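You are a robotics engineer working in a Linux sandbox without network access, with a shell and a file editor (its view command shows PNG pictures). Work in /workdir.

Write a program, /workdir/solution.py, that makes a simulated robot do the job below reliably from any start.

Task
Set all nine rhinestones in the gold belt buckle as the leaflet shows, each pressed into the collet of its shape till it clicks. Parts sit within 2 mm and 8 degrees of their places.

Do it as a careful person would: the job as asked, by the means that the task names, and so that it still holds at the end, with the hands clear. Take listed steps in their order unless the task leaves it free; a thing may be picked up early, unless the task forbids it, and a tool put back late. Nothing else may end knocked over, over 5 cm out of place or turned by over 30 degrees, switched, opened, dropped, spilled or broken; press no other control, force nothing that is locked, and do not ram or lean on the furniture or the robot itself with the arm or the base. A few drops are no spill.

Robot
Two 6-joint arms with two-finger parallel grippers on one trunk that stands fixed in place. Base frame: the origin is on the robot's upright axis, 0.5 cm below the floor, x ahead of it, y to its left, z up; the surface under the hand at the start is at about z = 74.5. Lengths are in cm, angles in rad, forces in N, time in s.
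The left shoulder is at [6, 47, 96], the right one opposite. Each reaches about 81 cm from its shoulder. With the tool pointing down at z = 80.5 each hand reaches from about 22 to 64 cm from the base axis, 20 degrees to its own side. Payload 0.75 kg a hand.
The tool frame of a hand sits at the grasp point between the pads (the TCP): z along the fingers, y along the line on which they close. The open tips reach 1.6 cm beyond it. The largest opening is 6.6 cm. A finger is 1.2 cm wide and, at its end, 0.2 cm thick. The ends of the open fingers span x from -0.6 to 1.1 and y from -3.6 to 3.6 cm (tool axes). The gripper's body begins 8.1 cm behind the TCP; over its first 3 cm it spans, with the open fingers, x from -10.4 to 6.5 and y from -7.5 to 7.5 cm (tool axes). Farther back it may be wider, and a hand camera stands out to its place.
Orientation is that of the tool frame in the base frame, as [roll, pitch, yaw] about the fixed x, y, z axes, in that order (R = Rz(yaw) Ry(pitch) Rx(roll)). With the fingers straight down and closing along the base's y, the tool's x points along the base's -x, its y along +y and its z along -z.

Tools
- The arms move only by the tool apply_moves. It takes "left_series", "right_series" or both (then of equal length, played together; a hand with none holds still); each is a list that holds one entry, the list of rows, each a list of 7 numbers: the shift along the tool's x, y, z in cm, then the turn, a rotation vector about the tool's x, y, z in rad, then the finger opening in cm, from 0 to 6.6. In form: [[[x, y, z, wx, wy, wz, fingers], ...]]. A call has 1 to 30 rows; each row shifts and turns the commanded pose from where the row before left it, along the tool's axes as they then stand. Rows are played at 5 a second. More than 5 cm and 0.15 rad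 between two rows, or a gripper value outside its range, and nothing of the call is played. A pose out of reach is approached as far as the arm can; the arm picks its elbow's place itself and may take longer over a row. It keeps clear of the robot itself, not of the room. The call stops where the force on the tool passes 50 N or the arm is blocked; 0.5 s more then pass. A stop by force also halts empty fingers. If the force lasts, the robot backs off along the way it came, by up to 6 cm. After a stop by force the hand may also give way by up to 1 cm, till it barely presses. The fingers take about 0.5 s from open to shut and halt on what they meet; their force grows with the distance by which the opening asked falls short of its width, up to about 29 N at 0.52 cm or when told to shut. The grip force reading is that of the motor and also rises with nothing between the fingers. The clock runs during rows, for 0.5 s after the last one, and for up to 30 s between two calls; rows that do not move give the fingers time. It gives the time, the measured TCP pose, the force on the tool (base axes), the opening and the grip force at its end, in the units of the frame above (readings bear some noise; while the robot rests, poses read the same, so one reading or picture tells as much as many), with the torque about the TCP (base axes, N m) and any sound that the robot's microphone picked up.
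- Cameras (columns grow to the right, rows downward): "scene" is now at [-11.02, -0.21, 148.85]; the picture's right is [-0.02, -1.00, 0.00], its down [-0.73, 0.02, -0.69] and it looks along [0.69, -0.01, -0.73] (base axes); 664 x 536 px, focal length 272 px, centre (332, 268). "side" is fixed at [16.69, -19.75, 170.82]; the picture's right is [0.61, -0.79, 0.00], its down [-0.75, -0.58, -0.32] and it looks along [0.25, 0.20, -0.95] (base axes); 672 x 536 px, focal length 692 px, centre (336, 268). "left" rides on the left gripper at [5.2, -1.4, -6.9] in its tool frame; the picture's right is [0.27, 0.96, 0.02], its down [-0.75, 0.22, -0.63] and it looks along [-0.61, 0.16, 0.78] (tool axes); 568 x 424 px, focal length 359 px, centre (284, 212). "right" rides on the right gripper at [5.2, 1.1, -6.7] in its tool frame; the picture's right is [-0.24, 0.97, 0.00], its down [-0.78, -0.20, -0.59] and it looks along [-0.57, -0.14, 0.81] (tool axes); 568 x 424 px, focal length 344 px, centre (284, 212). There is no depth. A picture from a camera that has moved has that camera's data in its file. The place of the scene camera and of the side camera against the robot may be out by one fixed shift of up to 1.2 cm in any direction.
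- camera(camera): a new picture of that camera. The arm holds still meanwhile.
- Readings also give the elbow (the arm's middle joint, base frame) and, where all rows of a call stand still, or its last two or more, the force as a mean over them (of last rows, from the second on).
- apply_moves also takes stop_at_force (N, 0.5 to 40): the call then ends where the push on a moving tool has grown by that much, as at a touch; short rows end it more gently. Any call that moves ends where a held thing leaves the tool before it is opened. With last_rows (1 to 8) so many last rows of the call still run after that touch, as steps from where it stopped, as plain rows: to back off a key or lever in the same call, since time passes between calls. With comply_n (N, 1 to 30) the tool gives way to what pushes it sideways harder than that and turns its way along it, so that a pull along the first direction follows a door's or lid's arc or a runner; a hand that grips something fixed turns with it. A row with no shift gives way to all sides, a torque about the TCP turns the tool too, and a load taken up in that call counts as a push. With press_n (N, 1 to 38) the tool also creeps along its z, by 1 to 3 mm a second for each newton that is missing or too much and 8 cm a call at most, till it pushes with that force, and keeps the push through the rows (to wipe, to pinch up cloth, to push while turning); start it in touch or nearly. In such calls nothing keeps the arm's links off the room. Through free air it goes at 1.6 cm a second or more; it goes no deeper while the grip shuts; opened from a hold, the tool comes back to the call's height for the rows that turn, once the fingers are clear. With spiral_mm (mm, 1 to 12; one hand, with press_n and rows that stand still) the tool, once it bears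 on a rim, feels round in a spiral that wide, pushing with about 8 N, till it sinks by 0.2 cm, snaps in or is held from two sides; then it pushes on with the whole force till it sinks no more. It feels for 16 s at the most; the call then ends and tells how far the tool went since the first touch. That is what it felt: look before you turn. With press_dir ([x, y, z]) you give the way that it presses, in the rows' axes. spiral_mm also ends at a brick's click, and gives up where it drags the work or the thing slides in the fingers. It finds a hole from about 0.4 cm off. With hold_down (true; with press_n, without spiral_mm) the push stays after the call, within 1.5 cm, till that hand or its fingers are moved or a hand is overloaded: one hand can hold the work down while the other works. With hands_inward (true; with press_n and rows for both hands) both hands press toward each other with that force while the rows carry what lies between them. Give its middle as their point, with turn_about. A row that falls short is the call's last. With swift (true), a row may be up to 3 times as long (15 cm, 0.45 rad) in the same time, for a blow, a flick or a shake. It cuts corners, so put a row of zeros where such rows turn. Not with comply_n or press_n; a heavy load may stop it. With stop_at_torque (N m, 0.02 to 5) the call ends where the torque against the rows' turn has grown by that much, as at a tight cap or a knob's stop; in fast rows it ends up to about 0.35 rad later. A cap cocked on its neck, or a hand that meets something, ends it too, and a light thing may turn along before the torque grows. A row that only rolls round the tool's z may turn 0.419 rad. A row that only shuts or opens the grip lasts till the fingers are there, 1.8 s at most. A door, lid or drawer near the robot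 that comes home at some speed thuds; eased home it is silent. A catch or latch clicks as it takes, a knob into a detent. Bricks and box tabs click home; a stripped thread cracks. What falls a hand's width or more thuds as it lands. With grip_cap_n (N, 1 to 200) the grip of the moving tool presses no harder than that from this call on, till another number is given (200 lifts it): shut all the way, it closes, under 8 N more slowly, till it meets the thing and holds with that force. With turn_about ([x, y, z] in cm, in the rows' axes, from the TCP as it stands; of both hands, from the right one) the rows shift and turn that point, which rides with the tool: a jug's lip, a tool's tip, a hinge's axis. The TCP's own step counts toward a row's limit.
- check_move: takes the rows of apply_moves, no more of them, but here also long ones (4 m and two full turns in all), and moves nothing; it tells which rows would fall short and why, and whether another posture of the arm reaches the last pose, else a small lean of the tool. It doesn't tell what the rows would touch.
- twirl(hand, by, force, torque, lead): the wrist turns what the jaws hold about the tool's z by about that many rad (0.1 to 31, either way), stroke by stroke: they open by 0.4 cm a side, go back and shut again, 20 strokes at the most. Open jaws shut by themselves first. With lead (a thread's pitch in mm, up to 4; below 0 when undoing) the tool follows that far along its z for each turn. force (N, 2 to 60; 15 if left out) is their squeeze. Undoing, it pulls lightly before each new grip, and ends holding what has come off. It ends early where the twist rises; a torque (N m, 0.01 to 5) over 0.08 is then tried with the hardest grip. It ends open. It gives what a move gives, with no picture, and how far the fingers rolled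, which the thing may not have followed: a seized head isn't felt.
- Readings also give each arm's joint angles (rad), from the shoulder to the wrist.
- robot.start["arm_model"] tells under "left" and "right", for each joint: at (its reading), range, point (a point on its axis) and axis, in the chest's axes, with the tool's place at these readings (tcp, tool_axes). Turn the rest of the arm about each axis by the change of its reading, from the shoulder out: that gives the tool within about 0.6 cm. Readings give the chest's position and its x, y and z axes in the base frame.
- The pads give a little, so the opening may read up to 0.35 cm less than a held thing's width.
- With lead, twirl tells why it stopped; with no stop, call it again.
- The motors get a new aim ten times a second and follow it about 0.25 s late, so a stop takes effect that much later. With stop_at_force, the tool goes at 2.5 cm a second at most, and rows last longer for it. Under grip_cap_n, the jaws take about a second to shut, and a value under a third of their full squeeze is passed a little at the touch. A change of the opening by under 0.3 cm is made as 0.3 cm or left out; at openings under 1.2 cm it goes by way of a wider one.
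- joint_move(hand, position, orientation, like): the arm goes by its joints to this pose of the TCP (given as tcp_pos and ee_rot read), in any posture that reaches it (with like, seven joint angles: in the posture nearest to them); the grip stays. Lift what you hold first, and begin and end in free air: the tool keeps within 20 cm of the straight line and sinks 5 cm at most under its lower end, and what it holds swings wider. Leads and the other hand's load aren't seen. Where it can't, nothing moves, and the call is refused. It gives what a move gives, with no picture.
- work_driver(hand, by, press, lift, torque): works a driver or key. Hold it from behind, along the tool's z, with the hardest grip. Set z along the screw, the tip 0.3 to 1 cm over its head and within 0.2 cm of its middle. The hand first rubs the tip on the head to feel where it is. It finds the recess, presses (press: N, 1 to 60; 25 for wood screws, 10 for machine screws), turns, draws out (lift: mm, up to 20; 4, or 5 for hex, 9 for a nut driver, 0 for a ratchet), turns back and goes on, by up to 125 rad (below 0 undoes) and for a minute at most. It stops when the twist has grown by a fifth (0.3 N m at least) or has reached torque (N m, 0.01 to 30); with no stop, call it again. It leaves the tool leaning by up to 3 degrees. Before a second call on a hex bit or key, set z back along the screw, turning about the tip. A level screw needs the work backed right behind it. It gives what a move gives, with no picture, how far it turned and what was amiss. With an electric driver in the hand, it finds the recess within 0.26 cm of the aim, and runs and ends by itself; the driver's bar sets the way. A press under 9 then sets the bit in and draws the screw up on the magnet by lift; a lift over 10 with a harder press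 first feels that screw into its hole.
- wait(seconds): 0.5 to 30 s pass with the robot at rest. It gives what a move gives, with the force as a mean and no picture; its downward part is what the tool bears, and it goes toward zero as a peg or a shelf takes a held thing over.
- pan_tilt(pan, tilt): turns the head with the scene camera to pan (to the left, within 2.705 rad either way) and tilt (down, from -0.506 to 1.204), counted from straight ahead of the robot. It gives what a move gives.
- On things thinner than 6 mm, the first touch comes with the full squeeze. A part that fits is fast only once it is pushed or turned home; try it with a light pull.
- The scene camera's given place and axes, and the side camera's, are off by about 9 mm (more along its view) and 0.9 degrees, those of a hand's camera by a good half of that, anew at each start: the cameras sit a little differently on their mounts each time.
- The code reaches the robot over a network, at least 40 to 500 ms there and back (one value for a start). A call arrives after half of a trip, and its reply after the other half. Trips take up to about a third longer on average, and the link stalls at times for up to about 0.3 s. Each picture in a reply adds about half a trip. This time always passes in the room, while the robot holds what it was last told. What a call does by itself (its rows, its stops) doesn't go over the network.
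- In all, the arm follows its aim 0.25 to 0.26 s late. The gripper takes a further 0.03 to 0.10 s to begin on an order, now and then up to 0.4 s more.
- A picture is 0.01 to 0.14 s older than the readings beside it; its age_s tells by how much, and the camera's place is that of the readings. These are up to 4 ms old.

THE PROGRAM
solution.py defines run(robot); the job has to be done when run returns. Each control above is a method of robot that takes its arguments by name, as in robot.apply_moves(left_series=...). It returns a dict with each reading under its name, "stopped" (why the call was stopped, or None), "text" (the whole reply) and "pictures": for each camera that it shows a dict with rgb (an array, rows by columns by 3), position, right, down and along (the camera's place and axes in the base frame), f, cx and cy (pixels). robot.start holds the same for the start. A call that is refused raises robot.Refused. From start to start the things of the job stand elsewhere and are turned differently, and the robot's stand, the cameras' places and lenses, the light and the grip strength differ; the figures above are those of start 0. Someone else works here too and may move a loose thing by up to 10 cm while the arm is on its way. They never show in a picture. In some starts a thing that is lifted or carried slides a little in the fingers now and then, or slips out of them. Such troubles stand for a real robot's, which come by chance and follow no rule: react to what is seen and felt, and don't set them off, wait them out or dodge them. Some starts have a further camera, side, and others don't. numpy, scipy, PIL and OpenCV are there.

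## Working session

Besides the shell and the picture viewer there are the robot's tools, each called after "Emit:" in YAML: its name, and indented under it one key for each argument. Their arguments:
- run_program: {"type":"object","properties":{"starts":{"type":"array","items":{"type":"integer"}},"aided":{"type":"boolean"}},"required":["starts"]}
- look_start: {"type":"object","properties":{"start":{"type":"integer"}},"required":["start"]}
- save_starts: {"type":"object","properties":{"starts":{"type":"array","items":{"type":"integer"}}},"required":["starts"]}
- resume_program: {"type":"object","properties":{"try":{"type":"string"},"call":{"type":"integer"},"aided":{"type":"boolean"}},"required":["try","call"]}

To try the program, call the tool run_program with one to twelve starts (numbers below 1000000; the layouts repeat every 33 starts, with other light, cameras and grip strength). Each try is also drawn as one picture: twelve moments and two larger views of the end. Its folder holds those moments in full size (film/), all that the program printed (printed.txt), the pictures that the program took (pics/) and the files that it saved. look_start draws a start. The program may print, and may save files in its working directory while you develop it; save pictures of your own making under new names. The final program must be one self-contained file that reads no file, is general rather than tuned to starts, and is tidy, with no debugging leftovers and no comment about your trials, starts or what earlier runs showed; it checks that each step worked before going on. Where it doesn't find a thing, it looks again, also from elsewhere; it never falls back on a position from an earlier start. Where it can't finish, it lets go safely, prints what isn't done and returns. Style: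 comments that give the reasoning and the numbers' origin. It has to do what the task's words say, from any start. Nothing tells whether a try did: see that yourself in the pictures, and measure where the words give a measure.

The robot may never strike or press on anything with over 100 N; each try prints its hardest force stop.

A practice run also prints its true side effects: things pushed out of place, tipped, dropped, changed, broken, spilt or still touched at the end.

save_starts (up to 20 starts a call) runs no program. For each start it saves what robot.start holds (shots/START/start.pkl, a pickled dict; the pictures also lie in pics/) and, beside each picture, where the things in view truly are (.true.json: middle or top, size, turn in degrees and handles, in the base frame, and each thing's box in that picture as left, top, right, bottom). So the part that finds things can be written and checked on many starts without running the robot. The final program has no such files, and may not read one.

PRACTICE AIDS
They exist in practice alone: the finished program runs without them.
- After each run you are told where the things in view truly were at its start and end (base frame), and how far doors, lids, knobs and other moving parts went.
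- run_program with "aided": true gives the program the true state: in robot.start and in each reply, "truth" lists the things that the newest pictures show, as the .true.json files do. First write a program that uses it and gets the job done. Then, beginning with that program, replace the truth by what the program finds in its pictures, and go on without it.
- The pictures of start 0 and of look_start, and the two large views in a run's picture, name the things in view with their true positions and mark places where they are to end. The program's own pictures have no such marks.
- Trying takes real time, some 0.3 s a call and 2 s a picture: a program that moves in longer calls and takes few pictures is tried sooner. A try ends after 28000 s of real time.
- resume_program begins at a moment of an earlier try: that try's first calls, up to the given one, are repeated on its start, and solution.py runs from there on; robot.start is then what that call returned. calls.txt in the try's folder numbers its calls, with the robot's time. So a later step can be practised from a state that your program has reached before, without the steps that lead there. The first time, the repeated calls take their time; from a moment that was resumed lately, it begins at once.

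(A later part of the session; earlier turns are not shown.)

```bash
cd /workdir && cat src/10_geometry.py src/30_picture.py src/50_stonefit.py src/40_buckle.py
```

```text
import itertools

import cv2
import numpy as np
from scipy.ndimage import map_coordinates
from scipy.optimize import least_squares, minimize
from scipy.spatial import ConvexHull
from scipy.spatial.transform import Rotation

# ---------------------------------------------------------------------------
# Poses are 4 x 4 matrices; lengths are in cm, angles in rad.
# ---------------------------------------------------------------------------


def shift(x=0.0, y=0.0, z=0.0):
    pose = np.eye(4)
    pose[:3, 3] = x, y, z
    return pose


def about(axis, angle):
    """A turn about the axis 0, 1 or 2."""
    i, j = (axis + 1) % 3, (axis + 2) % 3
    pose = np.eye(4)
    pose[i, i] = pose[j, j] = np.cos(angle)
    pose[j, i] = np.sin(angle)
    pose[i, j] = -pose[j, i]
    return pose


def as_pose(vector):
    """Six numbers, a shift and a rotation vector, as a pose."""
    pose = shift(*vector[:3])
    pose[:3, :3] = cv2.Rodrigues(np.array(vector[3:], float))[0]
    return pose


def as_vector(pose):
    return np.r_[pose[:3, 3], Rotation.from_matrix(pose[:3, :3]).as_rotvec()]


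def inverse(pose):
    back = np.eye(4)
    back[:3, :3] = pose[:3, :3].T
    back[:3, 3] = -pose[:3, 3] @ pose[:3, :3]
    return back


def carry(pose, points):
    return np.asarray(points, float) @ pose[:3, :3].T + pose[:3, 3]


def unit(vectors):
    return vectors / np.maximum(np.linalg.norm(vectors, axis=-1, keepdims=True), 1e-9)


def at_height(points, z):
    points = np.asarray(points, float)
    return np.concatenate([points, np.full(points.shape[:-1] + (1,), z)], axis=-1)


def tilt_of(pose):
    return np.arccos(np.clip(pose[2, 2], -1, 1))


def yaw_of(pose):
    return np.arctan2(pose[1, 0], pose[0, 0])


def apart(a, b):
    """The level distance between two points."""
    return np.hypot(a[0] - b[0], a[1] - b[1])


def pointing(heading, lean, roll=0.0):
    """The tool's turn with its x (the camera's side) toward heading and the fingers
    pointing down, toward that side by lean. The line on which they close slopes by roll."""
    return about(2, heading) @ about(0, np.pi + roll) @ about(1, lean)


# ---------------------------------------------------------------------------
# The arm's links, as robot.start["arm_model"] gives them. The six joints are
# counted the right arm's way round for both arms.
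# ---------------------------------------------------------------------------

SHOULDER = {"left": np.array([6.0, 47.0, 96.0]), "right": np.array([6.0, -47.0, 96.0])}
UPPER_ARM, FOREARM, HAND = 30.58, 30.0, 20.0
CRANK = 0.1957  # the elbow sits this far round from the upper arm's own line


def forward(side, q):
    upper = about(2, q[0]) @ about(1, q[1] + CRANK)
    elbow = SHOULDER[side] + UPPER_ARM * upper[:3, 2]
    wrist = shift(*elbow) @ about(2, q[0]) @ about(1, q[1] + q[2]) @ shift(z=FOREARM)
    return wrist @ about(2, q[3]) @ about(1, q[4]) @ about(2, q[5]) @ shift(z=HAND)


def joints_for(side, tool):
    """The elbow-up, wrist-down joint angles for a tool pose; None if too far."""
    wrist = tool[:3, 3] - HAND * tool[:3, 2] - SHOULDER[side]
    span = np.linalg.norm(wrist)
    cosine = (span ** 2 - UPPER_ARM ** 2 - FOREARM ** 2) / (2 * UPPER_ARM * FOREARM)
    if abs(cosine) > 1:
        return None
    bend = np.arccos(cosine)
    waist = np.arctan2(wrist[1], wrist[0])
    upper = np.arccos(wrist[2] / span) - np.arctan2(FOREARM * np.sin(bend), UPPER_ARM + FOREARM * cosine)
    m = (about(2, waist) @ about(1, upper + bend)).T @ tool
    return np.array([waist, upper - CRANK, bend + CRANK, np.arctan2(m[1, 2], m[0, 2]),
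                     tilt_of(m), np.arctan2(m[2, 1], -m[2, 0])])


# ---------------------------------------------------------------------------
# Pictures
# ---------------------------------------------------------------------------


def sample(image, pixels, order=1):
    """The image's values at pixels (..., 2); zero outside it."""
    return map_coordinates(image, [pixels[..., 1], pixels[..., 0]], order=order)


def disc(radius):
    return cv2.getStructuringElement(cv2.MORPH_ELLIPSE, (2 * radius + 1, 2 * radius + 1))


def colour_cast(rgb):
    """A camera's gain per colour, from the near-grey pixels (table, block, paper)."""
    pixels = rgb[::3, ::3].reshape(-1, 3).astype(np.float32)
    top = pixels.max(1)
    grey = pixels[(pixels.min(1) > 0.7 * top) & (top > 50) & (top < 245)]
    if len(grey) < 100:
        return np.ones(3, np.float32)
    return np.median(grey / grey.mean(1, keepdims=True), axis=0)


class Picture:
    """A white-balanced picture and the pose of its camera (right, down, along)."""

    def __init__(self, data, cast):
        self.rgb = cv2.GaussianBlur(np.asarray(data["rgb"], np.float32) / cast, (0, 0), 0.6)
        self.hue, self.saturation, self.value = cv2.split(cv2.cvtColor(self.rgb, cv2.COLOR_RGB2HSV))
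        self.f = data["f"]
        self.centre = np.array([data["cx"], data["cy"]]) - 0.5  # a pixel's middle is its index
        self.pose = shift(*data["position"])
        axes = np.array([data["right"], data["down"], data["along"]]).T
        self.pose[:3, :3] = Rotation.from_matrix(axes).as_matrix()
        self.hidden = np.zeros(self.hue.shape, np.uint8)  # where known things show, such as fingers

    def project(self, points):
        local = carry(inverse(self.pose), points)
        return local[..., :2] / np.maximum(local[..., 2:], 0.2) * self.f + self.centre

    def hide(self, corners):
        """Marks the picture of a convex body, and three pixels round it, as not to be used."""
        hull = cv2.convexHull(self.project(corners).round().astype(np.int32))
        cv2.polylines(cv2.fillConvexPoly(self.hidden, hull, 1), [hull], True, 1, 6)

    def rays(self, pixels):
        return unit(at_height((pixels - self.centre) / self.f, 1.0) @ self.pose[:3, :3].T)

    def on_level(self, pixels, z):
        """Where the rays through pixels meet the level z (far away if they don't)."""
        rays = self.rays(pixels)
        return self.pose[:3, 3] + rays * (z - self.pose[2, 3]) / np.minimum(rays[..., 2:], -1e-3)

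    def pixels_per_cm(self, point):
        return self.f / max(carry(inverse(self.pose), point)[2], 0.2)

    def plan(self, image, frame, half, step):
        """The image laid out on the x-y plane of frame, rows along its y."""
        x, y = np.meshgrid(*(np.arange(-round(h / step), round(h / step) + 1) * step for h in half))
        pixels = self.project(carry(frame, at_height(np.dstack([x, y]), 0.0)))
        return cv2.remap(image.astype(np.float32), pixels.astype(np.float32), None, cv2.INTER_LINEAR)

    def coloured(self, hue, within, saturation):
        off = np.abs((self.hue - hue + 180) % 360 - 180)
        # Under 14 grey levels of colour, the hue of a dark pixel is only grain.
        strong = (self.saturation > saturation) & (self.saturation * self.value > 14)
        return ((off < within) & strong).astype(np.uint8)

    def gold(self):
        return self.coloured(43, 17, 0.45)


# ---------------------------------------------------------------------------
# A stone's pose from its outline
# ---------------------------------------------------------------------------


def blobs(picture, kind):
    """The patches of a kind's colour, as (middle pixel, area, pixels)."""
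    mask = cv2.morphologyEx(picture.coloured(*kind.colour) & ~picture.hidden, cv2.MORPH_OPEN, np.ones((2, 2)))
    # Highlights split a stone's colour, so patches two pixels apart count as one.
    count, labels, boxes, _ = cv2.connectedComponentsWithStats(cv2.dilate(mask, disc(1)))
    found = []
    for label in range(1, count):
        x, y, width, height, _ = boxes[label]
        box = np.s_[y:y + height, x:x + width]
        rows, columns = np.nonzero((labels[box] == label) & (mask[box] > 0))
        rows, columns = rows + y, columns + x
        if kind.saturation[0] < np.percentile(picture.saturation[rows, columns], 75) < kind.saturation[1]:
            pixels = np.c_[columns, rows]
            found.append((pixels.mean(0), len(pixels), pixels))
    return found


def outline_of(picture, pixels):
    """Sub-pixel points on a patch's rim, leaving out what borders on something hidden."""
    hull = cv2.convexHull(pixels.astype(np.int32))[:, 0].astype(float)
    hull = np.r_[hull, hull[:1]]
    run = np.r_[0, np.cumsum(np.linalg.norm(np.diff(hull, axis=0), axis=1))]
    steps = np.linspace(0, run[-1], 72, endpoint=False)
    points = np.c_[np.interp(steps, run, hull[:, 0]), np.interp(steps, run, hull[:, 1])]
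    normals = unit(np.roll(points, -2, 0) - np.roll(points, 2, 0))[:, ::-1] * [1, -1]
    # The colour mask is good to two pixels; the edge is where the colour changes fastest.
    offsets = np.arange(-3.0, 3.01, 0.125)
    line = points[:, None] + normals[:, None] * offsets[:, None]
    colour = np.dstack([sample(picture.rgb[..., c], line) for c in range(3)])
    change = colour[:, 12:] - colour[:, :-12]
    # Facets differ in brightness and the rim in colour, so brightness counts less.
    strength = np.linalg.norm(change - 0.7 * change.mean(2, keepdims=True), axis=2)
    best = strength.argmax(1)
    points = points + normals * offsets[6:-6][best, None]
    clear = sample(1.0 - picture.hidden, points + 2 * normals) > 0.99
    return points[clear & (best > 0) & (best < strength.shape[1] - 1) & (strength.max(1) > 5)]


def outline_errors(corners, picture, outline):
    """How far (pixels) each outline point lies outside the picture of a convex body."""
    hull = picture.project(corners)
    hull = hull[cv2.convexHull(hull.astype(np.float32), returnPoints=False)[:, 0]]
    normals = unit(np.roll(hull, -1, 0) - hull)[:, ::-1] * [1, -1]
    return (outline @ normals.T - (hull * normals).sum(1)).max(1)


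def plain_corners(kind, pose, picture):
    """The corners of those faces that show their colour. A face that the camera
    grazes within 16 degrees mirrors the table and may or may not be seen."""
    eye = carry(inverse(pose), picture.pose[:3, 3])
    facing = (unit(eye - kind.corners[kind.hull.simplices].mean(1)) * kind.hull.equations[:, :3]).sum(1)
    return np.unique(kind.hull.simplices[facing > 0.28])


def fit_stone(kind, scale, sights, guess, spread, slack=0.0):
    """The pose at which a stone shows the outlines of sights [(picture, outline)], and
    the mean misfit in pixels. spread tells how far it may be from guess: three shifts
    and three turns about its middle, in base axes. Each picture may be slack pixels off."""
    middle = shift(*carry(guess, MIDDLE))
    corners = kind.corners * scale

    def pose_at(x):
        return middle @ as_pose(x[:6] * spread) @ inverse(middle) @ guess

    def misses(x, plain):
        placed, off = carry(pose_at(x), corners), []
        for (picture, outline), sure, slip in zip(sights, plain, x[6:].reshape(-1, 2) * slack):
            outer = outline_errors(placed, picture, outline + slip)
            inner = outline_errors(placed[sure], picture, outline + slip)
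            off.append(np.maximum(outer, 0) + np.minimum(inner, 0))
        return np.concatenate(off)

    def errors(x, plain):
        # Beyond half a pixel, a point is more and more likely a facet's edge: its pull fades.
        off = misses(x, plain)
        return np.r_[np.sign(off) * np.sqrt(np.log1p((off / 0.5) ** 2)) * 0.6, x]

    x = np.zeros(6 + 2 * len(sights))
    for _ in range(2):
        plain = [plain_corners(kind, pose_at(x), picture) for picture, _ in sights]
        x = least_squares(errors, x, args=(plain,), max_nfev=15, ftol=1e-3).x
    return pose_at(x), np.minimum(np.abs(misses(x, plain)), 3).mean()


def crossing(sights):
    """The point nearest to the rays through the middles of the outlines."""
    across = [np.eye(3) - np.outer(ray, ray) for ray in (p.rays(o.mean(0)) for p, o in sights)]
    return np.linalg.solve(sum(across), sum(a @ p.pose[:3, 3] for a, (p, _) in zip(across, sights)))


def fit_lying_stone(kind, scale, sights):
    """A loose stone's pose and misfit. It is taken to lie flat on its back unless another
    attitude fits clearly better: leaning by more than a collet will right, on a side, face down."""
    middle = shift(*crossing(sights))

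    def rough(pose):
        placed = carry(pose, kind.corners * scale)
        return sum(np.abs(outline_errors(placed, *sight)).mean() for sight in sights)

    def best_of(attitudes, tries, tilt):
        poses = [middle @ about(2, yaw) @ attitude @ shift(*-MIDDLE)
                 for attitude in attitudes for yaw in np.arange(0, 2 * np.pi, 0.27)]
        fits = [fit_stone(kind, scale, sights, pose, [0.5, 0.5, 0.5, tilt, tilt, 0.3], slack=1.0)
                for pose in sorted(poses, key=rough)[:tries]]
        return min(fits, key=lambda fit: fit[1])

    flat = best_of([np.eye(4)], 2, 0.0)
    sides = [about(1, np.pi / 2) @ about(2, angle) for angle in (0, np.pi / 2)]
    other = min(best_of([np.eye(4)], 1, 0.3), best_of(sides, 4, 0.2), best_of([about(0, np.pi)], 1, 0.1),
                key=lambda fit: fit[1])
    log("lying", kind.name, flat[1], other[1], np.degrees(tilt_of(other[0])))  #DEV
    return other if other[1] < 0.7 * flat[1] - 0.05 and tilt_of(other[0]) > 0.22 else (flat[0], min(flat[1], other[1]))


# ---------------------------------------------------------------------------
# The buckle and the leaflet in a picture
# ---------------------------------------------------------------------------


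def spot_buckle(picture, level):
    """The rough pose of a gold oval of the buckle's size on a dark ground, or None."""
    step, half = 0.2, np.array([30.0, 50.0])
    frame = shift(50.0, 0.0, level)  # all of the table that the arms reach
    gold = (picture.plan(picture.gold(), frame, half, step) > 0.5).astype(np.uint8)
    gold = cv2.morphologyEx(cv2.morphologyEx(gold, cv2.MORPH_CLOSE, disc(2)), cv2.MORPH_OPEN, disc(3))
    best, best_score = None, 0.0
    for contour in cv2.findContours(gold, cv2.RETR_LIST, cv2.CHAIN_APPROX_NONE)[0]:
        m = cv2.moments(cv2.convexHull(contour))
        if m["m00"] * step ** 2 < 50:
            continue
        spread, axes = np.linalg.eigh(np.array([[m["mu20"], m["mu11"]], [m["mu11"], m["mu02"]]]) / m["m00"])
        size = 2 * step * np.sqrt(spread[::-1])  # an ellipse's half axes are twice its deviations
        along = axes[:, 1] * (-1 if axes[1, 1] > 0 else 1)
        pose = frame @ shift(*(np.array([m["m10"], m["m01"]]) / m["m00"] * step - half))
        pose = pose @ about(2, np.arctan2(along[1], along[0]))
        inside, around = (np.median(sample(picture.value, picture.project(carry(pose, at_height(ring, 0)))))
                          for ring in (0.7 * size * circle(60), (size + 0.7) * circle(60)))
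        # The leaflet's drawings are ovals too, but darker than the paper round them.
        score = 0.3 + (inside - around) / (inside + around + 1) - 2 * np.abs(np.log(size / BUCKLE)).max()
        if score > best_score:
            best, best_score = pose, score
    return best


def lock_on_buckle(picture, guess, scale):
    """Draws a pose that is up to 2 cm off to within a few pixels: first by the gold
    oval's edge, then by the collets' rims, on pictures that are less and less blurred."""
    gold = cv2.morphologyEx(picture.gold(), cv2.MORPH_CLOSE, disc(2))
    middle = picture.project(guess[:3, 3])
    contours = cv2.findContours(gold, cv2.RETR_EXTERNAL, cv2.CHAIN_APPROX_NONE)[0]
    if not contours:
        return guess
    oval = np.zeros_like(gold)
    cv2.fillPoly(oval, [max(contours, key=lambda c: cv2.pointPolygonTest(cv2.convexHull(c), middle, True))], 1)
    light = np.log(picture.rgb[..., :2].mean(2) + 20)
    edges = np.minimum(np.hypot(cv2.Sobel(light, -1, 1, 0), cv2.Sobel(light, -1, 0, 1)), 0.6)
    edges *= cv2.erode(oval, disc(6))
    rim, walls = at_height(BUCKLE * circle(200), 0) * scale, CUTS.mean(1) * scale
    units = np.array([1, 1, 1, 1 / 8, 1 / 8, 1 / 8])  # a turn counts as far as it moves the buckle's ends

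    def mean_at(image, points, x):
        pixels = picture.project(carry(guess @ as_pose(x * units), points))
        return sample(image, np.clip(pixels, 0, np.array(image.shape[::-1]) - 1)).mean()

    def mismatch(x, soft_oval, soft_edges, grow):
        step = mean_at(soft_oval, rim / grow, x) - mean_at(soft_oval, rim * grow, x)
        return 0.003 * x @ x - step - mean_at(soft_edges, walls, x)

    x = np.zeros(6)
    for blur, oval_weight, edge_weight in ((14, 1, 0), (7, 1, 1), (3.5, 0.2, 3), (2, 0.2, 3)):
        soft = (oval_weight * cv2.GaussianBlur(oval.astype(float), (0, 0), blur),
                edge_weight * cv2.GaussianBlur(edges.astype(float), (0, 0), blur), 1 + 0.006 * blur)
        x = minimize(mismatch, x, soft, method="BFGS", options={"eps": 1e-3, "maxiter": 40}).x
    return guess @ as_pose(x * units)


def wall_edges(picture, pose, scale, reach):
    """Seeks the collets' edges within reach pixels of where pose puts them. Gives the
    model's points, the edges' normals in the picture, and where along these they lie."""
    cuts = picture.project(carry(pose, CUTS * scale))
    along = unit(picture.project(carry(pose, (CUTS[:, 1] + 0.05 * CUT_DIRECTIONS) * scale)) - cuts[:, 1])
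    normals = along[:, ::-1] * [-1, 1]
    normals *= np.sign(((cuts[:, 2] - cuts[:, 1]) * normals).sum(1))[:, None]
    across = (cuts * normals[:, None]).sum(2)
    # A wall's side shows as a dark band; its two edges part only if it is 3 pixels wide.
    shown = np.diff(across, axis=1)[:, ::2] > 3
    bare = cv2.erode(cv2.morphologyEx(picture.gold(), cv2.MORPH_CLOSE, disc(7)) & ~picture.hidden, disc(2))
    shown = np.repeat(shown & (sample(bare, cuts, 0) > 0).reshape(-1, 2, 2).all(2), 2, axis=1)
    offsets = np.arange(-reach - 0.7, reach + 0.71, 0.1)
    light = sample(picture.rgb[..., :2].mean(2), cuts[:, :, None] + normals[:, None, None] * offsets[:, None])
    steps = (light[..., 14:] - light[..., :-14]) * np.array([-1, 1, -1, 1])[:, None]
    if reach > 2:  # a wide search could mix up the edges, so it moves a cut's edges together
        steps = np.repeat((steps * shown[..., None]).sum(1, keepdims=True), 4, axis=1)
    best = steps.argmax(2)
    cut, edge = np.nonzero(shown & (steps.max(2) > 8) & (best > 0) & (best < steps.shape[2] - 1))
    return CUTS[cut, edge] * scale, normals[cut], across[cut, edge] + offsets[7:-7][best[cut, edge]]


def fit_buckle(picture, guess, scale, spread, least):
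    """The buckle's pose from its collets' edges, or None unless at least that many bear it out.
    spread tells how far it may be from guess: three shifts and three turns."""
    def errors(x, points, normals, found):
        pixels = picture.project(carry(guess @ as_pose(x * spread), points))
        return np.r_[(pixels * normals).sum(1) - found, x]

    x = np.zeros(6)
    for reach in (7, 5, 3, 1.8):
        edges = wall_edges(picture, guess @ as_pose(x * spread), scale, reach)
        if len(edges[0]) < least:
            return None
        result = least_squares(errors, x, args=edges, loss="cauchy", f_scale=0.7)
        x = result.x
    log("fit_buckle", len(edges[0]), np.median(np.abs(result.fun)), x * spread)  #DEV
    # A true fit is good to a fifth of a pixel; chance edges lie about one pixel off.
    return guess @ as_pose(x * spread) if np.median(np.abs(result.fun)) < 0.45 else None


# The leaflet leans back at 70 degrees. Its dark drawings, on a card 42 cm wide:
# middle (from the middle of its foot) and half sides.
LEAFLET_SLOPE = np.radians(70)
DRAWINGS = np.array([[12.4, 7.1, 6.7, 4.3], [-2.5, 7.8, 6.7, 3.4], [-14.7, 20, 4.4, 2.2], [-4.9, 18.9, 5.4, 4.4]])


def spot_leaflet(picture, buckle):
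    """The pose of the leaflet's foot, from its coloured drawings on white paper."""
    colourful = cv2.GaussianBlur(np.clip(picture.saturation, 0.12, 0.45), (0, 0), 1.0).astype(float)
    rings = np.array([[d[:2] + (d[2:] + grow) * circle(20) for d in DRAWINGS] for grow in (-0.9, 0.9)])
    rings = carry(about(0, LEAFLET_SLOPE), at_height(rings, 0))

    def foot(x):
        return shift(*(buckle[:3, 3] + [x[0], x[1], -FACE_HEIGHT])) @ about(2, x[2] - np.pi / 2)

    def mismatch(x):
        inside, outside = sample(colourful, picture.project(carry(foot(x), rings * x[3])))
        return (outside - inside).mean()

    grid = itertools.product(np.arange(8, 23, 1.5), np.arange(-18, 19, 1.5), np.arange(-0.36, 0.4, 0.12), (0.95, 1.02))
    return foot(minimize(mismatch, min(grid, key=mismatch), method="Nelder-Mead").x)
```

```bash
cd /workdir && ls runs/016_start16; grep -vE "settle|  press |fit_buckle|lying|moved in|slid |calibrated|noted|relay " runs/016_start16/log.txt | cut -c1-150 | grep -n "pink" | head -5; grep -vE "settle|  press |fit_buckle|lying|moved in|slid |calibrated|noted|relay " runs/016_start16/log.txt | wc -l;  grep -E "==|PRINT|CLICK|TEXT" runs/016_start16/log.txt | cut -c1-120 | head -90
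```

```text
calls.txt
film
film.png
log.pkl
log.txt
pics
printed.txt
solution.py
tiles0.png
tiles1.png
tiles2.png
103:[410] == advance round pink [58.566 -0.195 74.535] t 898.4
104:[414] measure round pink [58.83 -0.36 74.35] tilt 0.0 misfit 0.109 | err [0.53 0.24 0.05] -3.1 true tilt 0
107:[425] == advance round pink [36.513  3.798 74.395] t 935.6
108:[431] measure round pink [36.61  3.65 74.27] tilt 0.0 misfit 0.252 | err [ 0.51  0.15 -0.03] -4.0 true tilt 0
110:[434] before round pink [36.59  3.67 74.27] tilt 0.0 misfit 0.265 | err [ 0.49  0.17 -0.03] -3.6 true tilt 0
233
[81] == advance oblong red [36.16   5.248 74.535] t 212.0
[107] == advance oblong red [49.701  3.969 77.188] t 270.4
[124] TEXT heard: snap
[125] CLICK oblong red (0, 0)
[127] == advance square green [41.934 -2.082 74.535] t 305.1
[153] == advance square green [36.576  3.832 74.307] t 373.5
[183] == advance square green [49.122  7.504 77.224] t 436.6
[198] TEXT heard: snap
[199] CLICK square green (-3.519, 0)
[201] == advance square green [40.385 -9.542 74.535] t 468.4
[225] == advance square green [50.352  0.328 77.195] t 520.7
[243] TEXT heard: snap
[244] CLICK square green (3.519, 0)
[246] == advance pointed purple [56.199 14.533 74.535] t 562.1
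[267] == advance pointed purple [48.609 10.542 77.549] t 604.9
[281] TEXT heard: snap
[282] CLICK pointed purple (-6.5625, 0)
[284] == advance pointed purple [ 35.344 -11.338  74.535] t 637.5
[309] == advance pointed purple [50.994 -2.707 77.383] t 695.8
[336] PRINT Trying again: the pointed purple stone didn't click
[336] == advance pointed purple [50.842 -2.816 77.428] t 742.2
[352] == advance pointed purple [36.593  3.85  74.306] t 778.6
[381] == advance pointed purple [50.778 -2.698 77.177] t 848.4
[407] TEXT heard: snap
[408] CLICK pointed purple (6.5625, 0)
[410] == advance round pink [58.566 -0.195 74.535] t 898.4
[425] == advance round pink [36.513  3.798 74.395] t 935.6
[450] == advance round pink [46.116  5.442 77.143] t 991.3
[471] TEXT heard: snap
[472] CLICK round pink (-1.997, -3.233)
[474] == advance round pink [37.787 -2.349 74.535] t 1038.9
[504] == advance round pink [52.689  6.662 77.224] t 1109.8
[528] == advance round pink [36.872  2.011 74.541] t 1170.3
[556] == advance round pink [52.773  6.488 77.221] t 1236.7
[578] == advance round pink [36.799  2.3   74.699] t 1297.7
[599] == advance round pink [37.378  0.53  75.186] t 1352.8
[627] == advance round pink [52.698  6.412 77.149] t 1417.4
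[660] PRINT Trying again: the round pink stone didn't click
[660] == advance round pink [52.646  6.354 76.804] t 1476.5
[685] == advance round pink [46.707  1.419 77.161] t 1526.7
[738] == advance round pink [52.653  6.47  77.202] t 1624.9
[769] PRINT Trying again: the round pink stone didn't click
[769] == advance round pink [52.436  6.53  76.825] t 1680.5
[795] PRINT Trying again: the round pink stone didn't click
[795] == advance round pink [52.561  6.576 76.781] t 1727.4
[818] == advance round pink [46.607  1.495 77.098] t 1786.5
[845] == advance round pink [52.536  6.49  77.021] t 1844.6
[872] TEXT stops so far: 1, the hardest at 52 N | stopped in row 2 (left hand): the force on the tool passed its limit a
[873] TEXT stops so far: 1, the hardest at 52 N
[874] TEXT stops so far: 1, the hardest at 52 N
[874] PRINT Trying again: the left arm stopped: stopped in row 2 (left hand): the force on the tool passed its limit at 
[874] == advance round pink [36.962 -6.409 74.535] t 1892.9
[875] TEXT stops so far: 1, the hardest at 52 N
[876] TEXT stops so far: 1, the hardest at 52 N
[877] TEXT stops so far: 1, the hardest at 52 N
[879] TEXT stops so far: 1, the hardest at 52 N
[880] PRINT Trying again: the round pink stone isn't where it was
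[881] TEXT stops so far: 1, the hardest at 52 N
[882] TEXT stops so far: 1, the hardest at 52 N
[882] PRINT Not done: 3 of the round pink stones
```

```bash
cd /workdir && awk -F'[][]' '$2>=474 && $2<=740' runs/016_start16/log.txt | grep -vE "settle|fit_buckle|calibrated|noted|relay " | cut -c1-175
```

```text
[474]   TRUE [-0.41 -0.22 -0.04] yaw 3.3 tilt 0 [76.4, 77.7]
[474] == advance round pink [37.787 -2.349 74.535] t 1038.9
[480] lying round pink 0.316 0.218 13.762
[480] measure round pink [37.73 -2.44 74.25] tilt 0.0 misfit 0.218 | err [ 0.53  0.16 -0.05] 0.1 true tilt 0
[486] lying round pink 0.288 0.258 173.669
[486] measure round pink [37.71 -2.39 74.22] tilt 0.0 misfit 0.258 | err [ 0.51  0.21 -0.08] 2.2 true tilt 0
[486] direct 0.09 left (-1.997, 3.233) lean 12.0
[491] before round pink [37.7  -2.35 74.22] tilt 0.0 misfit 0.151 | err [ 0.5   0.25 -0.08] 2.1 true tilt 0
[494] gripped 1.3 1.414 [ 0.026 -0.072 -0.002] [-1.58  2.76  1.13] [-1.077  1.04   0.913  0.217  1.124  1.848]
[498] held round pink [52.66  6.57 78.25] tilt 0.3 misfit 0.255 | err [0.46 0.17 0.05] 1.4 true tilt 0
[498] slid round pink [52.62  6.57 78.15] tilt 2.6 misfit 0.174 | err [ 0.42  0.17 -0.05] -3.9 true tilt 0
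[498]   moved in hand [ 0.012  0.005 -0.001 -0.    -0.    -0.001] [-0.012 -0.058 -0.095 -0.042 -0.004 -0.094]
[501] landed [0.056 0.131 0.041] [-4.81  4.22  0.78]
[502]   TRUE [-0.43 -0.13  0.16] yaw -1.7 tilt 1 [76.6, 77.9]
[504] == advance round pink [52.689  6.662 77.224] t 1109.8
[509] lying round pink 0.916 0.48 70.291
[509] measure round pink [52.76  6.54 77.32] tilt 70.3 misfit 0.48 | err [0.56 0.14 0.12] -4.7 true tilt 0
[509] in collet 0.009 0.077 0.314 [174.615  70.291]
[517] before round pink [52.66  6.64 77.31] tilt 70.3 misfit 1.466 | err [0.46 0.24 0.11] -4.6 true tilt 0
[520] gripped 1.36 1.558 [0.154 0.01  0.043] [-7.02  5.01  1.29] [-0.637  1.187  0.513 -0.232  1.364 -0.665]
[528] == advance round pink [36.872  2.011 74.541] t 1170.3
[534] lying round pink 0.239 0.159 7.946
[534] measure round pink [36.98  0.91 74.27] tilt 0.0 misfit 0.159 | err [ 0.48  0.21 -0.03] 0.4 true tilt 0
[534] direct 0.09 left (-1.997, 3.233) lean 12.0
[539] before round pink [36.96  0.85 74.27] tilt 0.0 misfit 0.157 | err [ 0.46  0.15 -0.03] 0.2 true tilt 0
[543] gripped 1.3 1.414 [-0.064 -0.021 -0.052] [-2.9   3.35  2.03] [-0.906  1.014  0.967 -0.215  1.218 -1.37 ]
[549] held round pink [52.63  6.55 78.12] tilt 0.1 misfit 0.187 | err [0.43 0.25 0.12] -0.0 true tilt 1
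[549] slid round pink [52.55  6.53 77.98] tilt 2.6 misfit 0.11 | err [ 0.35  0.23 -0.02] -0.3 true tilt 1
[549]   moved in hand [ 0.007 -0.008 -0.001  0.    -0.    -0.   ] [ 0.071 -0.104 -0.143 -0.037 -0.021 -0.005]
[553] landed [ 0.14  -0.043  0.037] [-6.48  5.21  2.31]
[554]   TRUE [-0.33 -0.23  0.16] yaw -0.7 tilt 1 [76.5, 77.8]
[556] == advance round pink [52.773  6.488 77.221] t 1236.7
[561] lying round pink 1.257 0.408 28.93
[561] measure round pink [52.61  6.53 77.32] tilt 28.9 misfit 0.408 | err [0.41 0.23 0.12] -8.4 true tilt 0
[561] in collet -0.031 -0.009 0.289 [82.871 28.93 ]
[566] before round pink [52.73  6.44 77.32] tilt 28.9 misfit 0.778 | err [0.53 0.14 0.12] -8.3 true tilt 0
[570] gripped 1.83 1.441 [-0.222 -0.01  -0.182] [-2.51 -3.46  1.07] [0.783 1.099 0.89  0.533 0.524 2.387]
[578] == advance round pink [36.799  2.3   74.699] t 1297.7
[584] lying round pink 0.619 0.268 14.656
[584] measure round pink [36.55  2.32 74.63] tilt 14.7 misfit 0.268 | err [ 0.45  0.22 -0.07] 1.9 true tilt 0
[590] before round pink [36.52  2.25 74.63] tilt 14.7 misfit 0.605 | err [ 0.42  0.15 -0.07] 2.0 true tilt 0
[592] gripped 1.86 1.439 [ 0.018 -0.027  0.046] [-3.34 -4.99  1.7 ] [ 0.992  1.014  0.949  0.082  1.136 -1.149]
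[599] == advance round pink [37.378  0.53  75.186] t 1352.8
[604] lying round pink 0.749 0.367 8.228
[604] measure round pink [37.41  0.22 75.69] tilt 0.0 misfit 0.367 | err [0.51 0.02 0.09] 1.5 true tilt 7
[610] lying round pink 0.783 0.599 111.481
[610] measure round pink [37.42  0.42 75.56] tilt 0.0 misfit 0.599 | err [ 0.52  0.22 -0.04] -6.2 true tilt 7
[610] direct 0.09 left (-1.997, 3.233) lean 12.0
[614] before round pink [37.43  0.4  75.56] tilt 0.0 misfit 0.71 | err [ 0.53  0.2  -0.04] -6.4 true tilt 7
[616] gripped 1.33 1.414 [ 0.105 -0.155  0.035] [-2.07  2.31  0.98] [-0.934  0.86   1.228 -0.158  0.907 -2.394]
[622] held round pink [52.73  6.53 78.21] tilt 0.2 misfit 0.247 | err [0.43 0.23 0.01] -1.3 true tilt 3
[622] slid round pink [52.74  6.5  78.29] tilt 3.3 misfit 0.147 | err [0.44 0.2  0.09] 0.5 true tilt 3
[622]   moved in hand [ 0.191 -0.005 -0.005  0.    -0.004  0.   ] [ 0.22   0.011  0.071  0.056 -0.018  0.032]
[624] landed [ 0.063 -0.118 -0.036] [-5.77  5.03  0.7 ]
[625]   TRUE [-0.43 -0.33  0.06] yaw 1.3 tilt 2 [76.5, 77.8]
[627] == advance round pink [52.698  6.412 77.149] t 1417.4
[632] lying round pink 0.256 0.206 5.982
[632] measure round pink [52.65  6.35 76.86] tilt 0.0 misfit 0.206 | err [0.45 0.25 0.16] 1.2 true tilt 0
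[632] in collet 0.177 -0.01 -0.177 [-175.533    0.   ]
[632] pressing left 0.188 14.324
[644]   press 5 [-2.99  1.56  2.6 ] [-0.069  0.118 -0.506]
[645]   press 8 [ 0.42 -0.78  9.72] [-0.017  0.108 -0.506]
[646]   press 11 [ 1.15 -0.86 11.21] [-0.017  0.108 -0.496]
[647]   press 14 [-0.63  0.02 13.8 ] [-0.014  0.119 -0.496]
[648]   press 17 [-1.93  2.23 17.44] [-0.007  0.118 -0.496]
[649]   press 20 [-1.29  1.1  19.57] [-0.007  0.128 -0.496]
[650]   press 23 [ 3.7  -2.62 25.17] [ 0.008  0.136 -0.505]
[651]   press 26 [ 0.57 -0.4  28.65] [ 0.006  0.139 -0.506]
[652]   press 29 [ 3.75 -3.02 28.93] [ 0.006  0.149 -0.496]
[653]   press 32 [ 1.85 -1.75 36.92] [ 0.018  0.156 -0.505]
[654]   press 35 [ 0.35 -0.95 36.16] [ 0.003  0.178 -0.526]
[655]   press 38 [ 1.97 -1.41 35.81] [ 0.004  0.188 -0.526]
[656]   press 41 [-0.74  0.06 39.06] [ 0.004  0.198 -0.526]
[657]   press 44 [ 5.21 -3.71 43.74] [ 0.004  0.208 -0.536]
[660]   TRUE [-0.33 -0.43 -0.34] yaw 3.3 tilt 0 [76.1, 77.4]
[660] PRINT Trying again: the round pink stone didn't click
[660] == advance round pink [52.646  6.354 76.804] t 1476.5
[665] lying round pink 0.272 0.207 6.636
[665] measure round pink [52.76  6.31 76.87] tilt 0.0 misfit 0.207 | err [0.46 0.21 0.17] 0.5 true tilt 0
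[665] in collet 0.237 0.091 -0.169 [123.817   0.   ]
[665] direct 4.384 left (1.997, -3.233) lean 30.0
[670] before round pink [52.76  6.34 76.89] tilt 0.0 misfit 0.287 | err [0.46 0.24 0.19] 0.6 true tilt 0
[672] gripped 1.3 1.414 [ 0.009 -0.028  0.008] [-4.65  5.1   1.35] [-0.875  1.014  0.953  0.565  1.     1.752]
[676] held round pink [46.71  1.42 78.3 ] tilt 0.3 misfit 0.397 | err [0.41 0.22 0.1 ] 1.0 true tilt 0
[676] slid round pink [46.71  1.43 78.41] tilt 1.7 misfit 0.209 | err [0.41 0.23 0.21] 0.2 true tilt 0
[676]   moved in hand [ 0.016  0.024  0.01  -0.     0.001 -0.   ] [ 0.048  0.037  0.121  0.008 -0.034 -0.014]
[682] landed [ 0.069 -0.014 -0.027] [-2.82  3.93  1.06]
[683]   TRUE [-0.44 -0.23  0.06] yaw -0.7 tilt 1 [76.5, 77.8]
[685] == advance round pink [46.707  1.419 77.161] t 1526.7
[689] lying round pink 0.249 0.213 4.907
[689] measure round pink [46.38  1.48 76.84] tilt 0.0 misfit 0.213 | err [0.48 0.28 0.14] -6.3 true tilt 0
[689] in collet -0.087 -0.25 -0.2 [172.98   0.  ]
[689] direct 5.081 left (-1.997, 3.233) lean 30.0
[695] before round pink [46.38  1.44 76.85] tilt 0.0 misfit 0.314 | err [0.48 0.24 0.15] -5.7 true tilt 0
[697] gripped 1.3 1.414 [ 0.115 -0.091  0.066] [-4.34  3.21  1.18] [-0.725  0.895  1.195 -0.549  0.768 -2.013]
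[702] held round pink [52.65  6.42 78.22] tilt 0.4 misfit 0.428 | err [0.45 0.22 0.12] -4.5 true tilt 0
[702] slid round pink [52.67  6.42 78.35] tilt 1.7 misfit 0.175 | err [0.47 0.22 0.25] -0.8 true tilt 0
[702]   moved in hand [-0.056 -0.01   0.01   0.    -0.001  0.001] [-0.04  -0.045  0.146 -0.023 -0.027  0.066]
[709] landed [ 0.02  -0.061  0.02 ] [-5.1   3.16  0.94]
[710]   TRUE [-0.43 -0.23  0.16] yaw 5.3 tilt 1 [76.5, 77.8]
[738] == advance round pink [52.653  6.47  77.202] t 1624.9
```

View /workdir/runs/016_start16/tiles2.png

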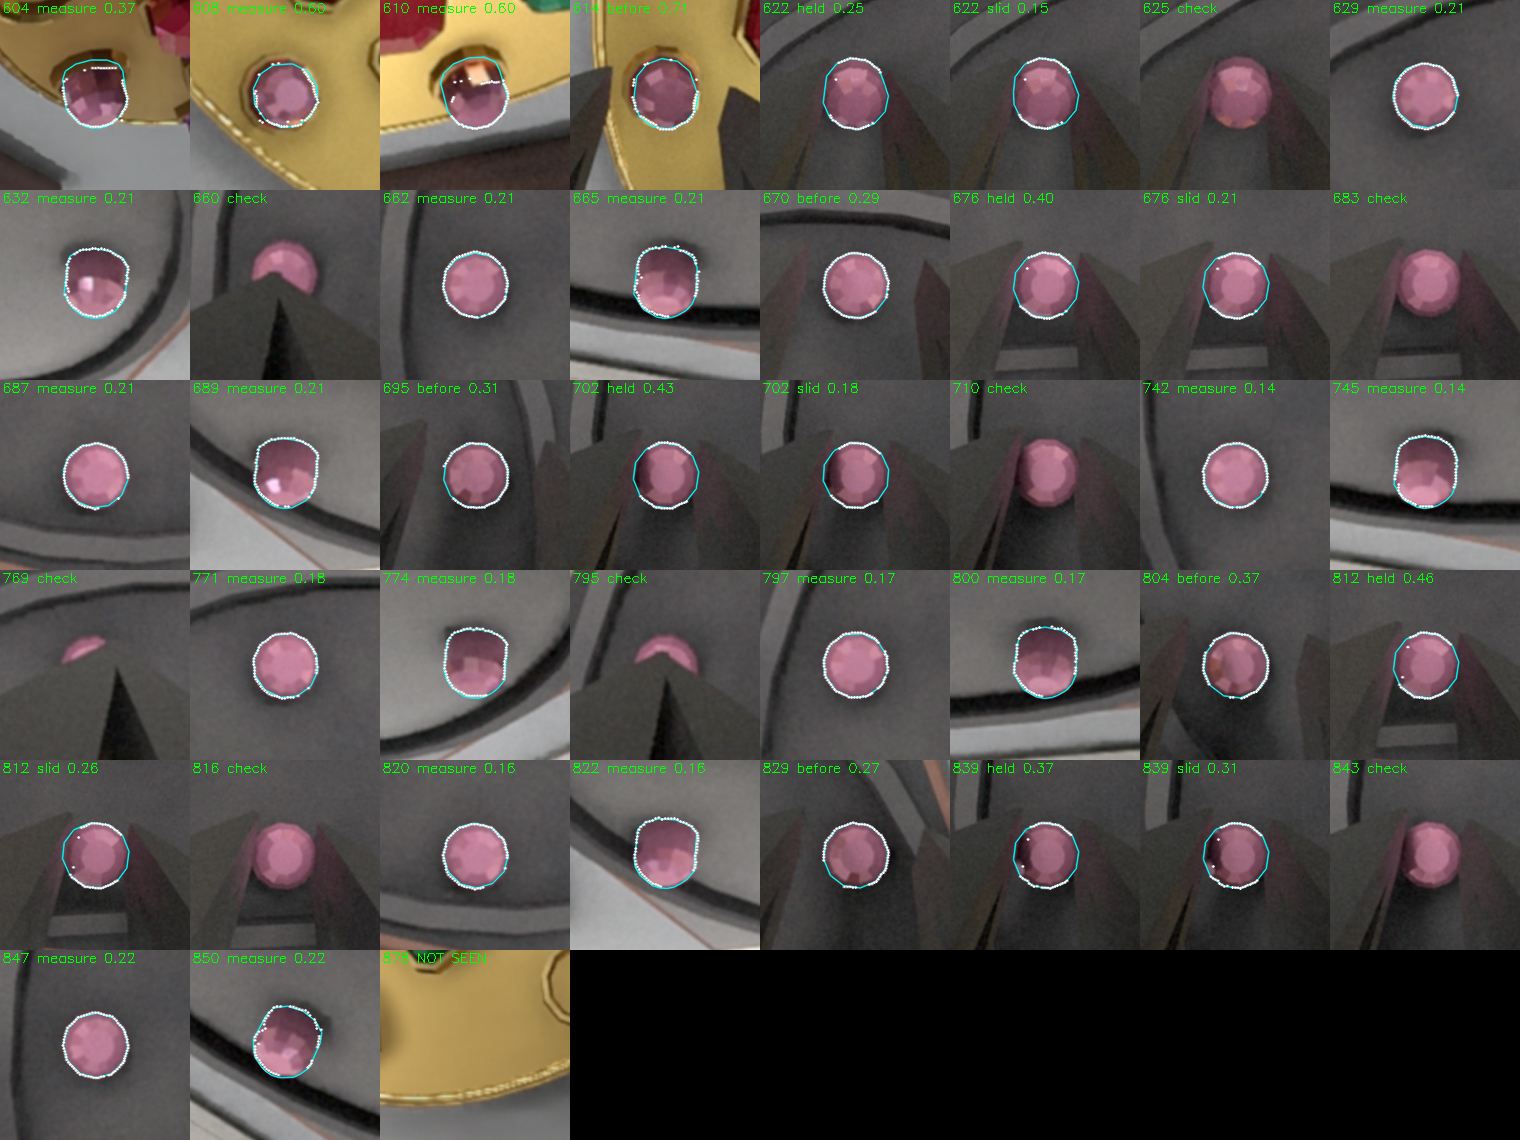

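View /workdir/runs/016_start16/tiles1.png

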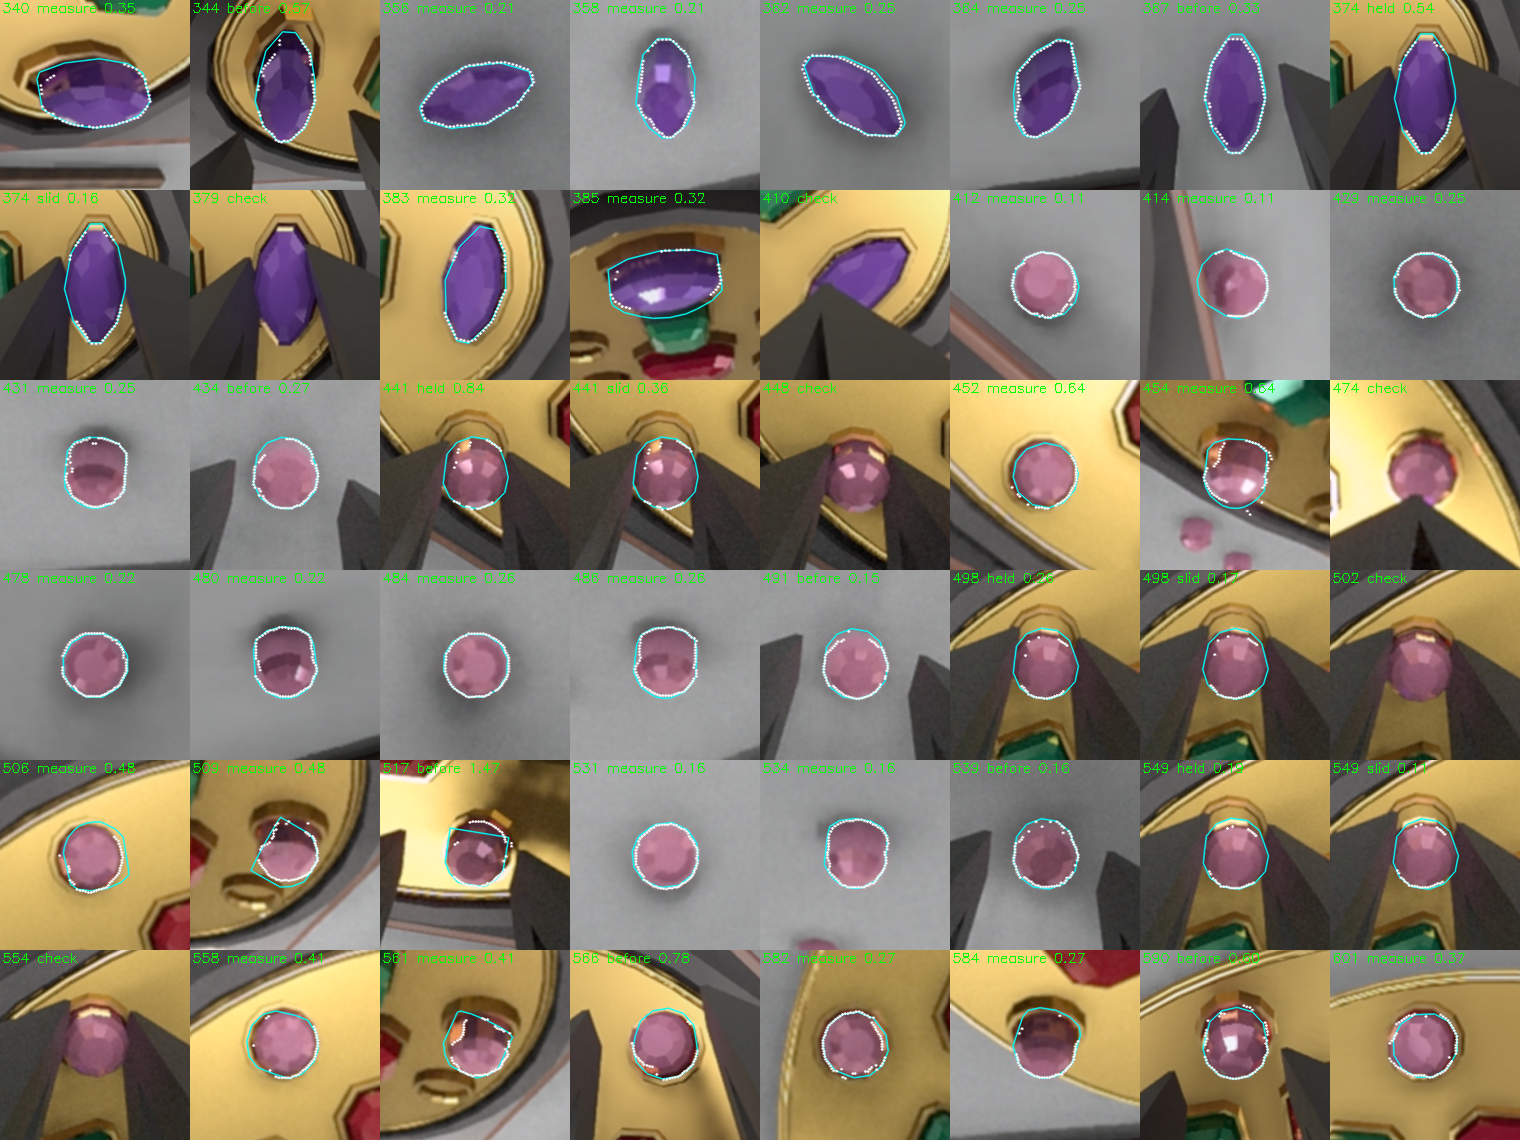

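```bash
cd /workdir && awk -F'[][]' '$2>=284 && $2<=352' runs/016_start16/log.txt | grep -vE "settle|calibrated|noted|relay " | cut -c1-175; cat dev/load.py
```

```text
[284]   TRUE [-0.42 -0.28 -0.04] yaw -0.5 tilt 0 [76.4, 77.7]
[284] == advance pointed purple [ 35.344 -11.338  74.535] t 637.5
[290] lying pointed purple 0.334 0.3 2.966
[290] measure pointed purple [ 35.12 -11.66  74.3 ] tilt 0.0 misfit 0.3 | err [ 0.62  0.14 -0.  ] -0.5 true tilt 0
[290] direct 0.172 right (6.5625, 0) lean 18.0
[296] before pointed purple [ 35.06 -11.66  74.3 ] tilt 0.0 misfit 0.258 | err [0.56 0.14 0.  ] 0.4 true tilt 0
[298] gripped 1.25 1.335 [-0.089  0.085  0.072] [-1.68 -2.52  1.43] [ 0.967  0.568  1.909 -0.421  0.454 -2.232]
[303] held pointed purple [50.81 -2.68 78.15] tilt 0.2 misfit 0.416 | err [0.51 0.22 0.05] 0.5 true tilt 0
[303] slid pointed purple [50.83 -2.68 78.18] tilt 5.6 misfit 0.163 | err [0.53 0.22 0.08] 1.7 true tilt 0
[303]   moved in hand [ 0.031  0.03  -0.002  0.     0.     0.001] [ 0.086  0.033  0.036 -0.034 -0.087  0.021]
[303] fit_buckle 51 0.304 [ 0.077 -0.003 -0.025  0.001 -0.003 -0.013]
[306] landed [0.219 0.109 0.202] [-4.85 -5.55  1.91]
[307]   TRUE [-0.28 -0.08  0.36] yaw 0.3 tilt 1 [76.8, 78.1]
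[309] == advance pointed purple [50.994 -2.707 77.383] t 695.8
[313] lying pointed purple 0.696 0.418 11.659
[313] measure pointed purple [50.84 -2.82 77.49] tilt 0.0 misfit 0.418 | err [0.54 0.18 0.29] 3.5 true tilt 13
[313] fit_buckle 58 0.17 [-0.128 -0.05   0.012  0.001 -0.002 -0.004]
[313] in collet 0.138 0.145 0.447 [-173.025    0.   ]
[313] pressing right 0.23 14.324
[318] fit_buckle 30 0.234 [ 0.055  0.012 -0.005  0.    -0.001 -0.002]
[322]   press 5 [-1.99 -1.64  4.07] [0.089 0.192 0.03 ]
[323]   press 8 [-1.92 -2.81  9.08] [0.121 0.191 0.019]
[324]   press 11 [ 0.39 -0.24 12.84] [0.123 0.183 0.02 ]
[325]   press 14 [ 1.19  0.51 16.47] [0.122 0.171 0.019]
[326]   press 17 [ 2.77  2.12 20.98] [0.124 0.153 0.01 ]
[327]   press 20 [ 0.12 -0.53 23.37] [0.134 0.153 0.02 ]
[328]   press 23 [-0.54 -1.29 25.29] [0.134 0.143 0.02 ]
[329]   press 26 [ 3.07  1.8  29.53] [0.125 0.123 0.01 ]
[330]   press 29 [ 2.2   0.86 32.64] [0.13  0.117 0.013]
[331]   press 32 [-0.29 -0.59 34.63] [0.13  0.107 0.013]
[332]   press 35 [ 0.88  0.98 36.87] [0.115 0.085 0.021]
[333]   press 38 [ 4.09  2.65 45.2 ] [0.131 0.077 0.013]
[336]   TRUE [-0.19 -0.15  0.16] yaw 9.6 tilt 14 [76.3, 78.2]
[336] PRINT Trying again: the pointed purple stone didn't click
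[336] == advance pointed purple [50.842 -2.816 77.428] t 742.2
[340] lying pointed purple 0.62 0.351 14.612
[340] measure pointed purple [51.07 -2.72 77.27] tilt 14.6 misfit 0.351 | err [0.57 0.18 0.07] 0.8 true tilt 14
[340] fit_buckle 40 0.189 [-0.08  -0.004  0.019  0.001 -0.     0.021]
[340] in collet 0.089 0.251 0.231 [-170.797   14.612]
[344] before pointed purple [51.14 -2.63 77.27] tilt 14.6 misfit 0.57 | err [0.64 0.27 0.07] 0.5 true tilt 14
[346] gripped 1.3 1.538 [0.171 0.112 0.269] [-2.69 -3.37  2.53] [ 0.79   0.918  1.1   -0.081  0.698  0.29 ]
[352] == advance pointed purple [36.593  3.85  74.306] t 778.6
import glob,pickle,json,time,sys,os
for f in sorted(glob.glob('/workdir/src/*.py')): exec(compile(open(f).read(),f,'exec'))
np.set_printoptions(precision=3,suppress=True,linewidth=200)
VERB=[0]
def log(*a):
    if VERB[0]: print(*[round(float(v),3) if isinstance(v,(float,np.floating)) else v for v in a])
def things(s):
    th={}
    for f in glob.glob(f'/workdir/shots/{s}/pics/*.true.json'):
        for t in json.load(open(f))['things']:
            if 'centre' in t: th[t['name'],tuple(t['centre'])]=t
    return list(th.values())
class Run:
    def __init__(s,name):
        s.dir=glob.glob(f'/workdir/runs/{name}')[0]; s.L=pickle.load(open(s.dir+'/log.pkl','rb'))
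        f=sorted([x for x in glob.glob(s.dir+'/pics/*.png') if x.endswith(('left.png','right.png')) and '/000_' not in x],key=lambda x:int(os.path.basename(x).split('_')[0]))
        f=f[len(f)-len(s.L['photos']):]; s.ph={p['call']:dict(p,file=x) for p,x in zip(s.L['photos'],f)}
        s.buckle,s.scale,s.leaflet=s.L['bench']; s.fits=s.L['fits']
    def picture(s,call):
        p=s.ph[call]; arm=Arm.__new__(Arm); arm.side=p['side']; arm.offsets,arm.mount,_=s.L['arms'][arm.side]; arm.joints=p['joints']; arm.opening=p['opening']; arm.casts=[p['cast']]*5; arm.clicked=False
        data=dict(p['data'],rgb=cv2.imread(p['file'])[:,:,::-1])
        arm.robot=type('R',(),dict(camera=staticmethod(lambda camera:dict(pictures={camera:data}))))
        P=arm.photograph(); P.call=call; P.tool=arm.tool; return P
def dev_photo(*a): pass
def gam(P): return (255*(P.rgb.clip(0,255)/255)**.7).astype(np.uint8).copy()
def sheet(T,cols,name='dev/m.png'):
    T=list(T); T+=[T[0]*0]*(-len(T)%cols); cv2.imwrite(name,np.vstack([np.hstack(T[i:i+cols]) for i in range(0,len(T),cols)])[:,:,::-1])
KN={k.name:k for k in KINDS}
```

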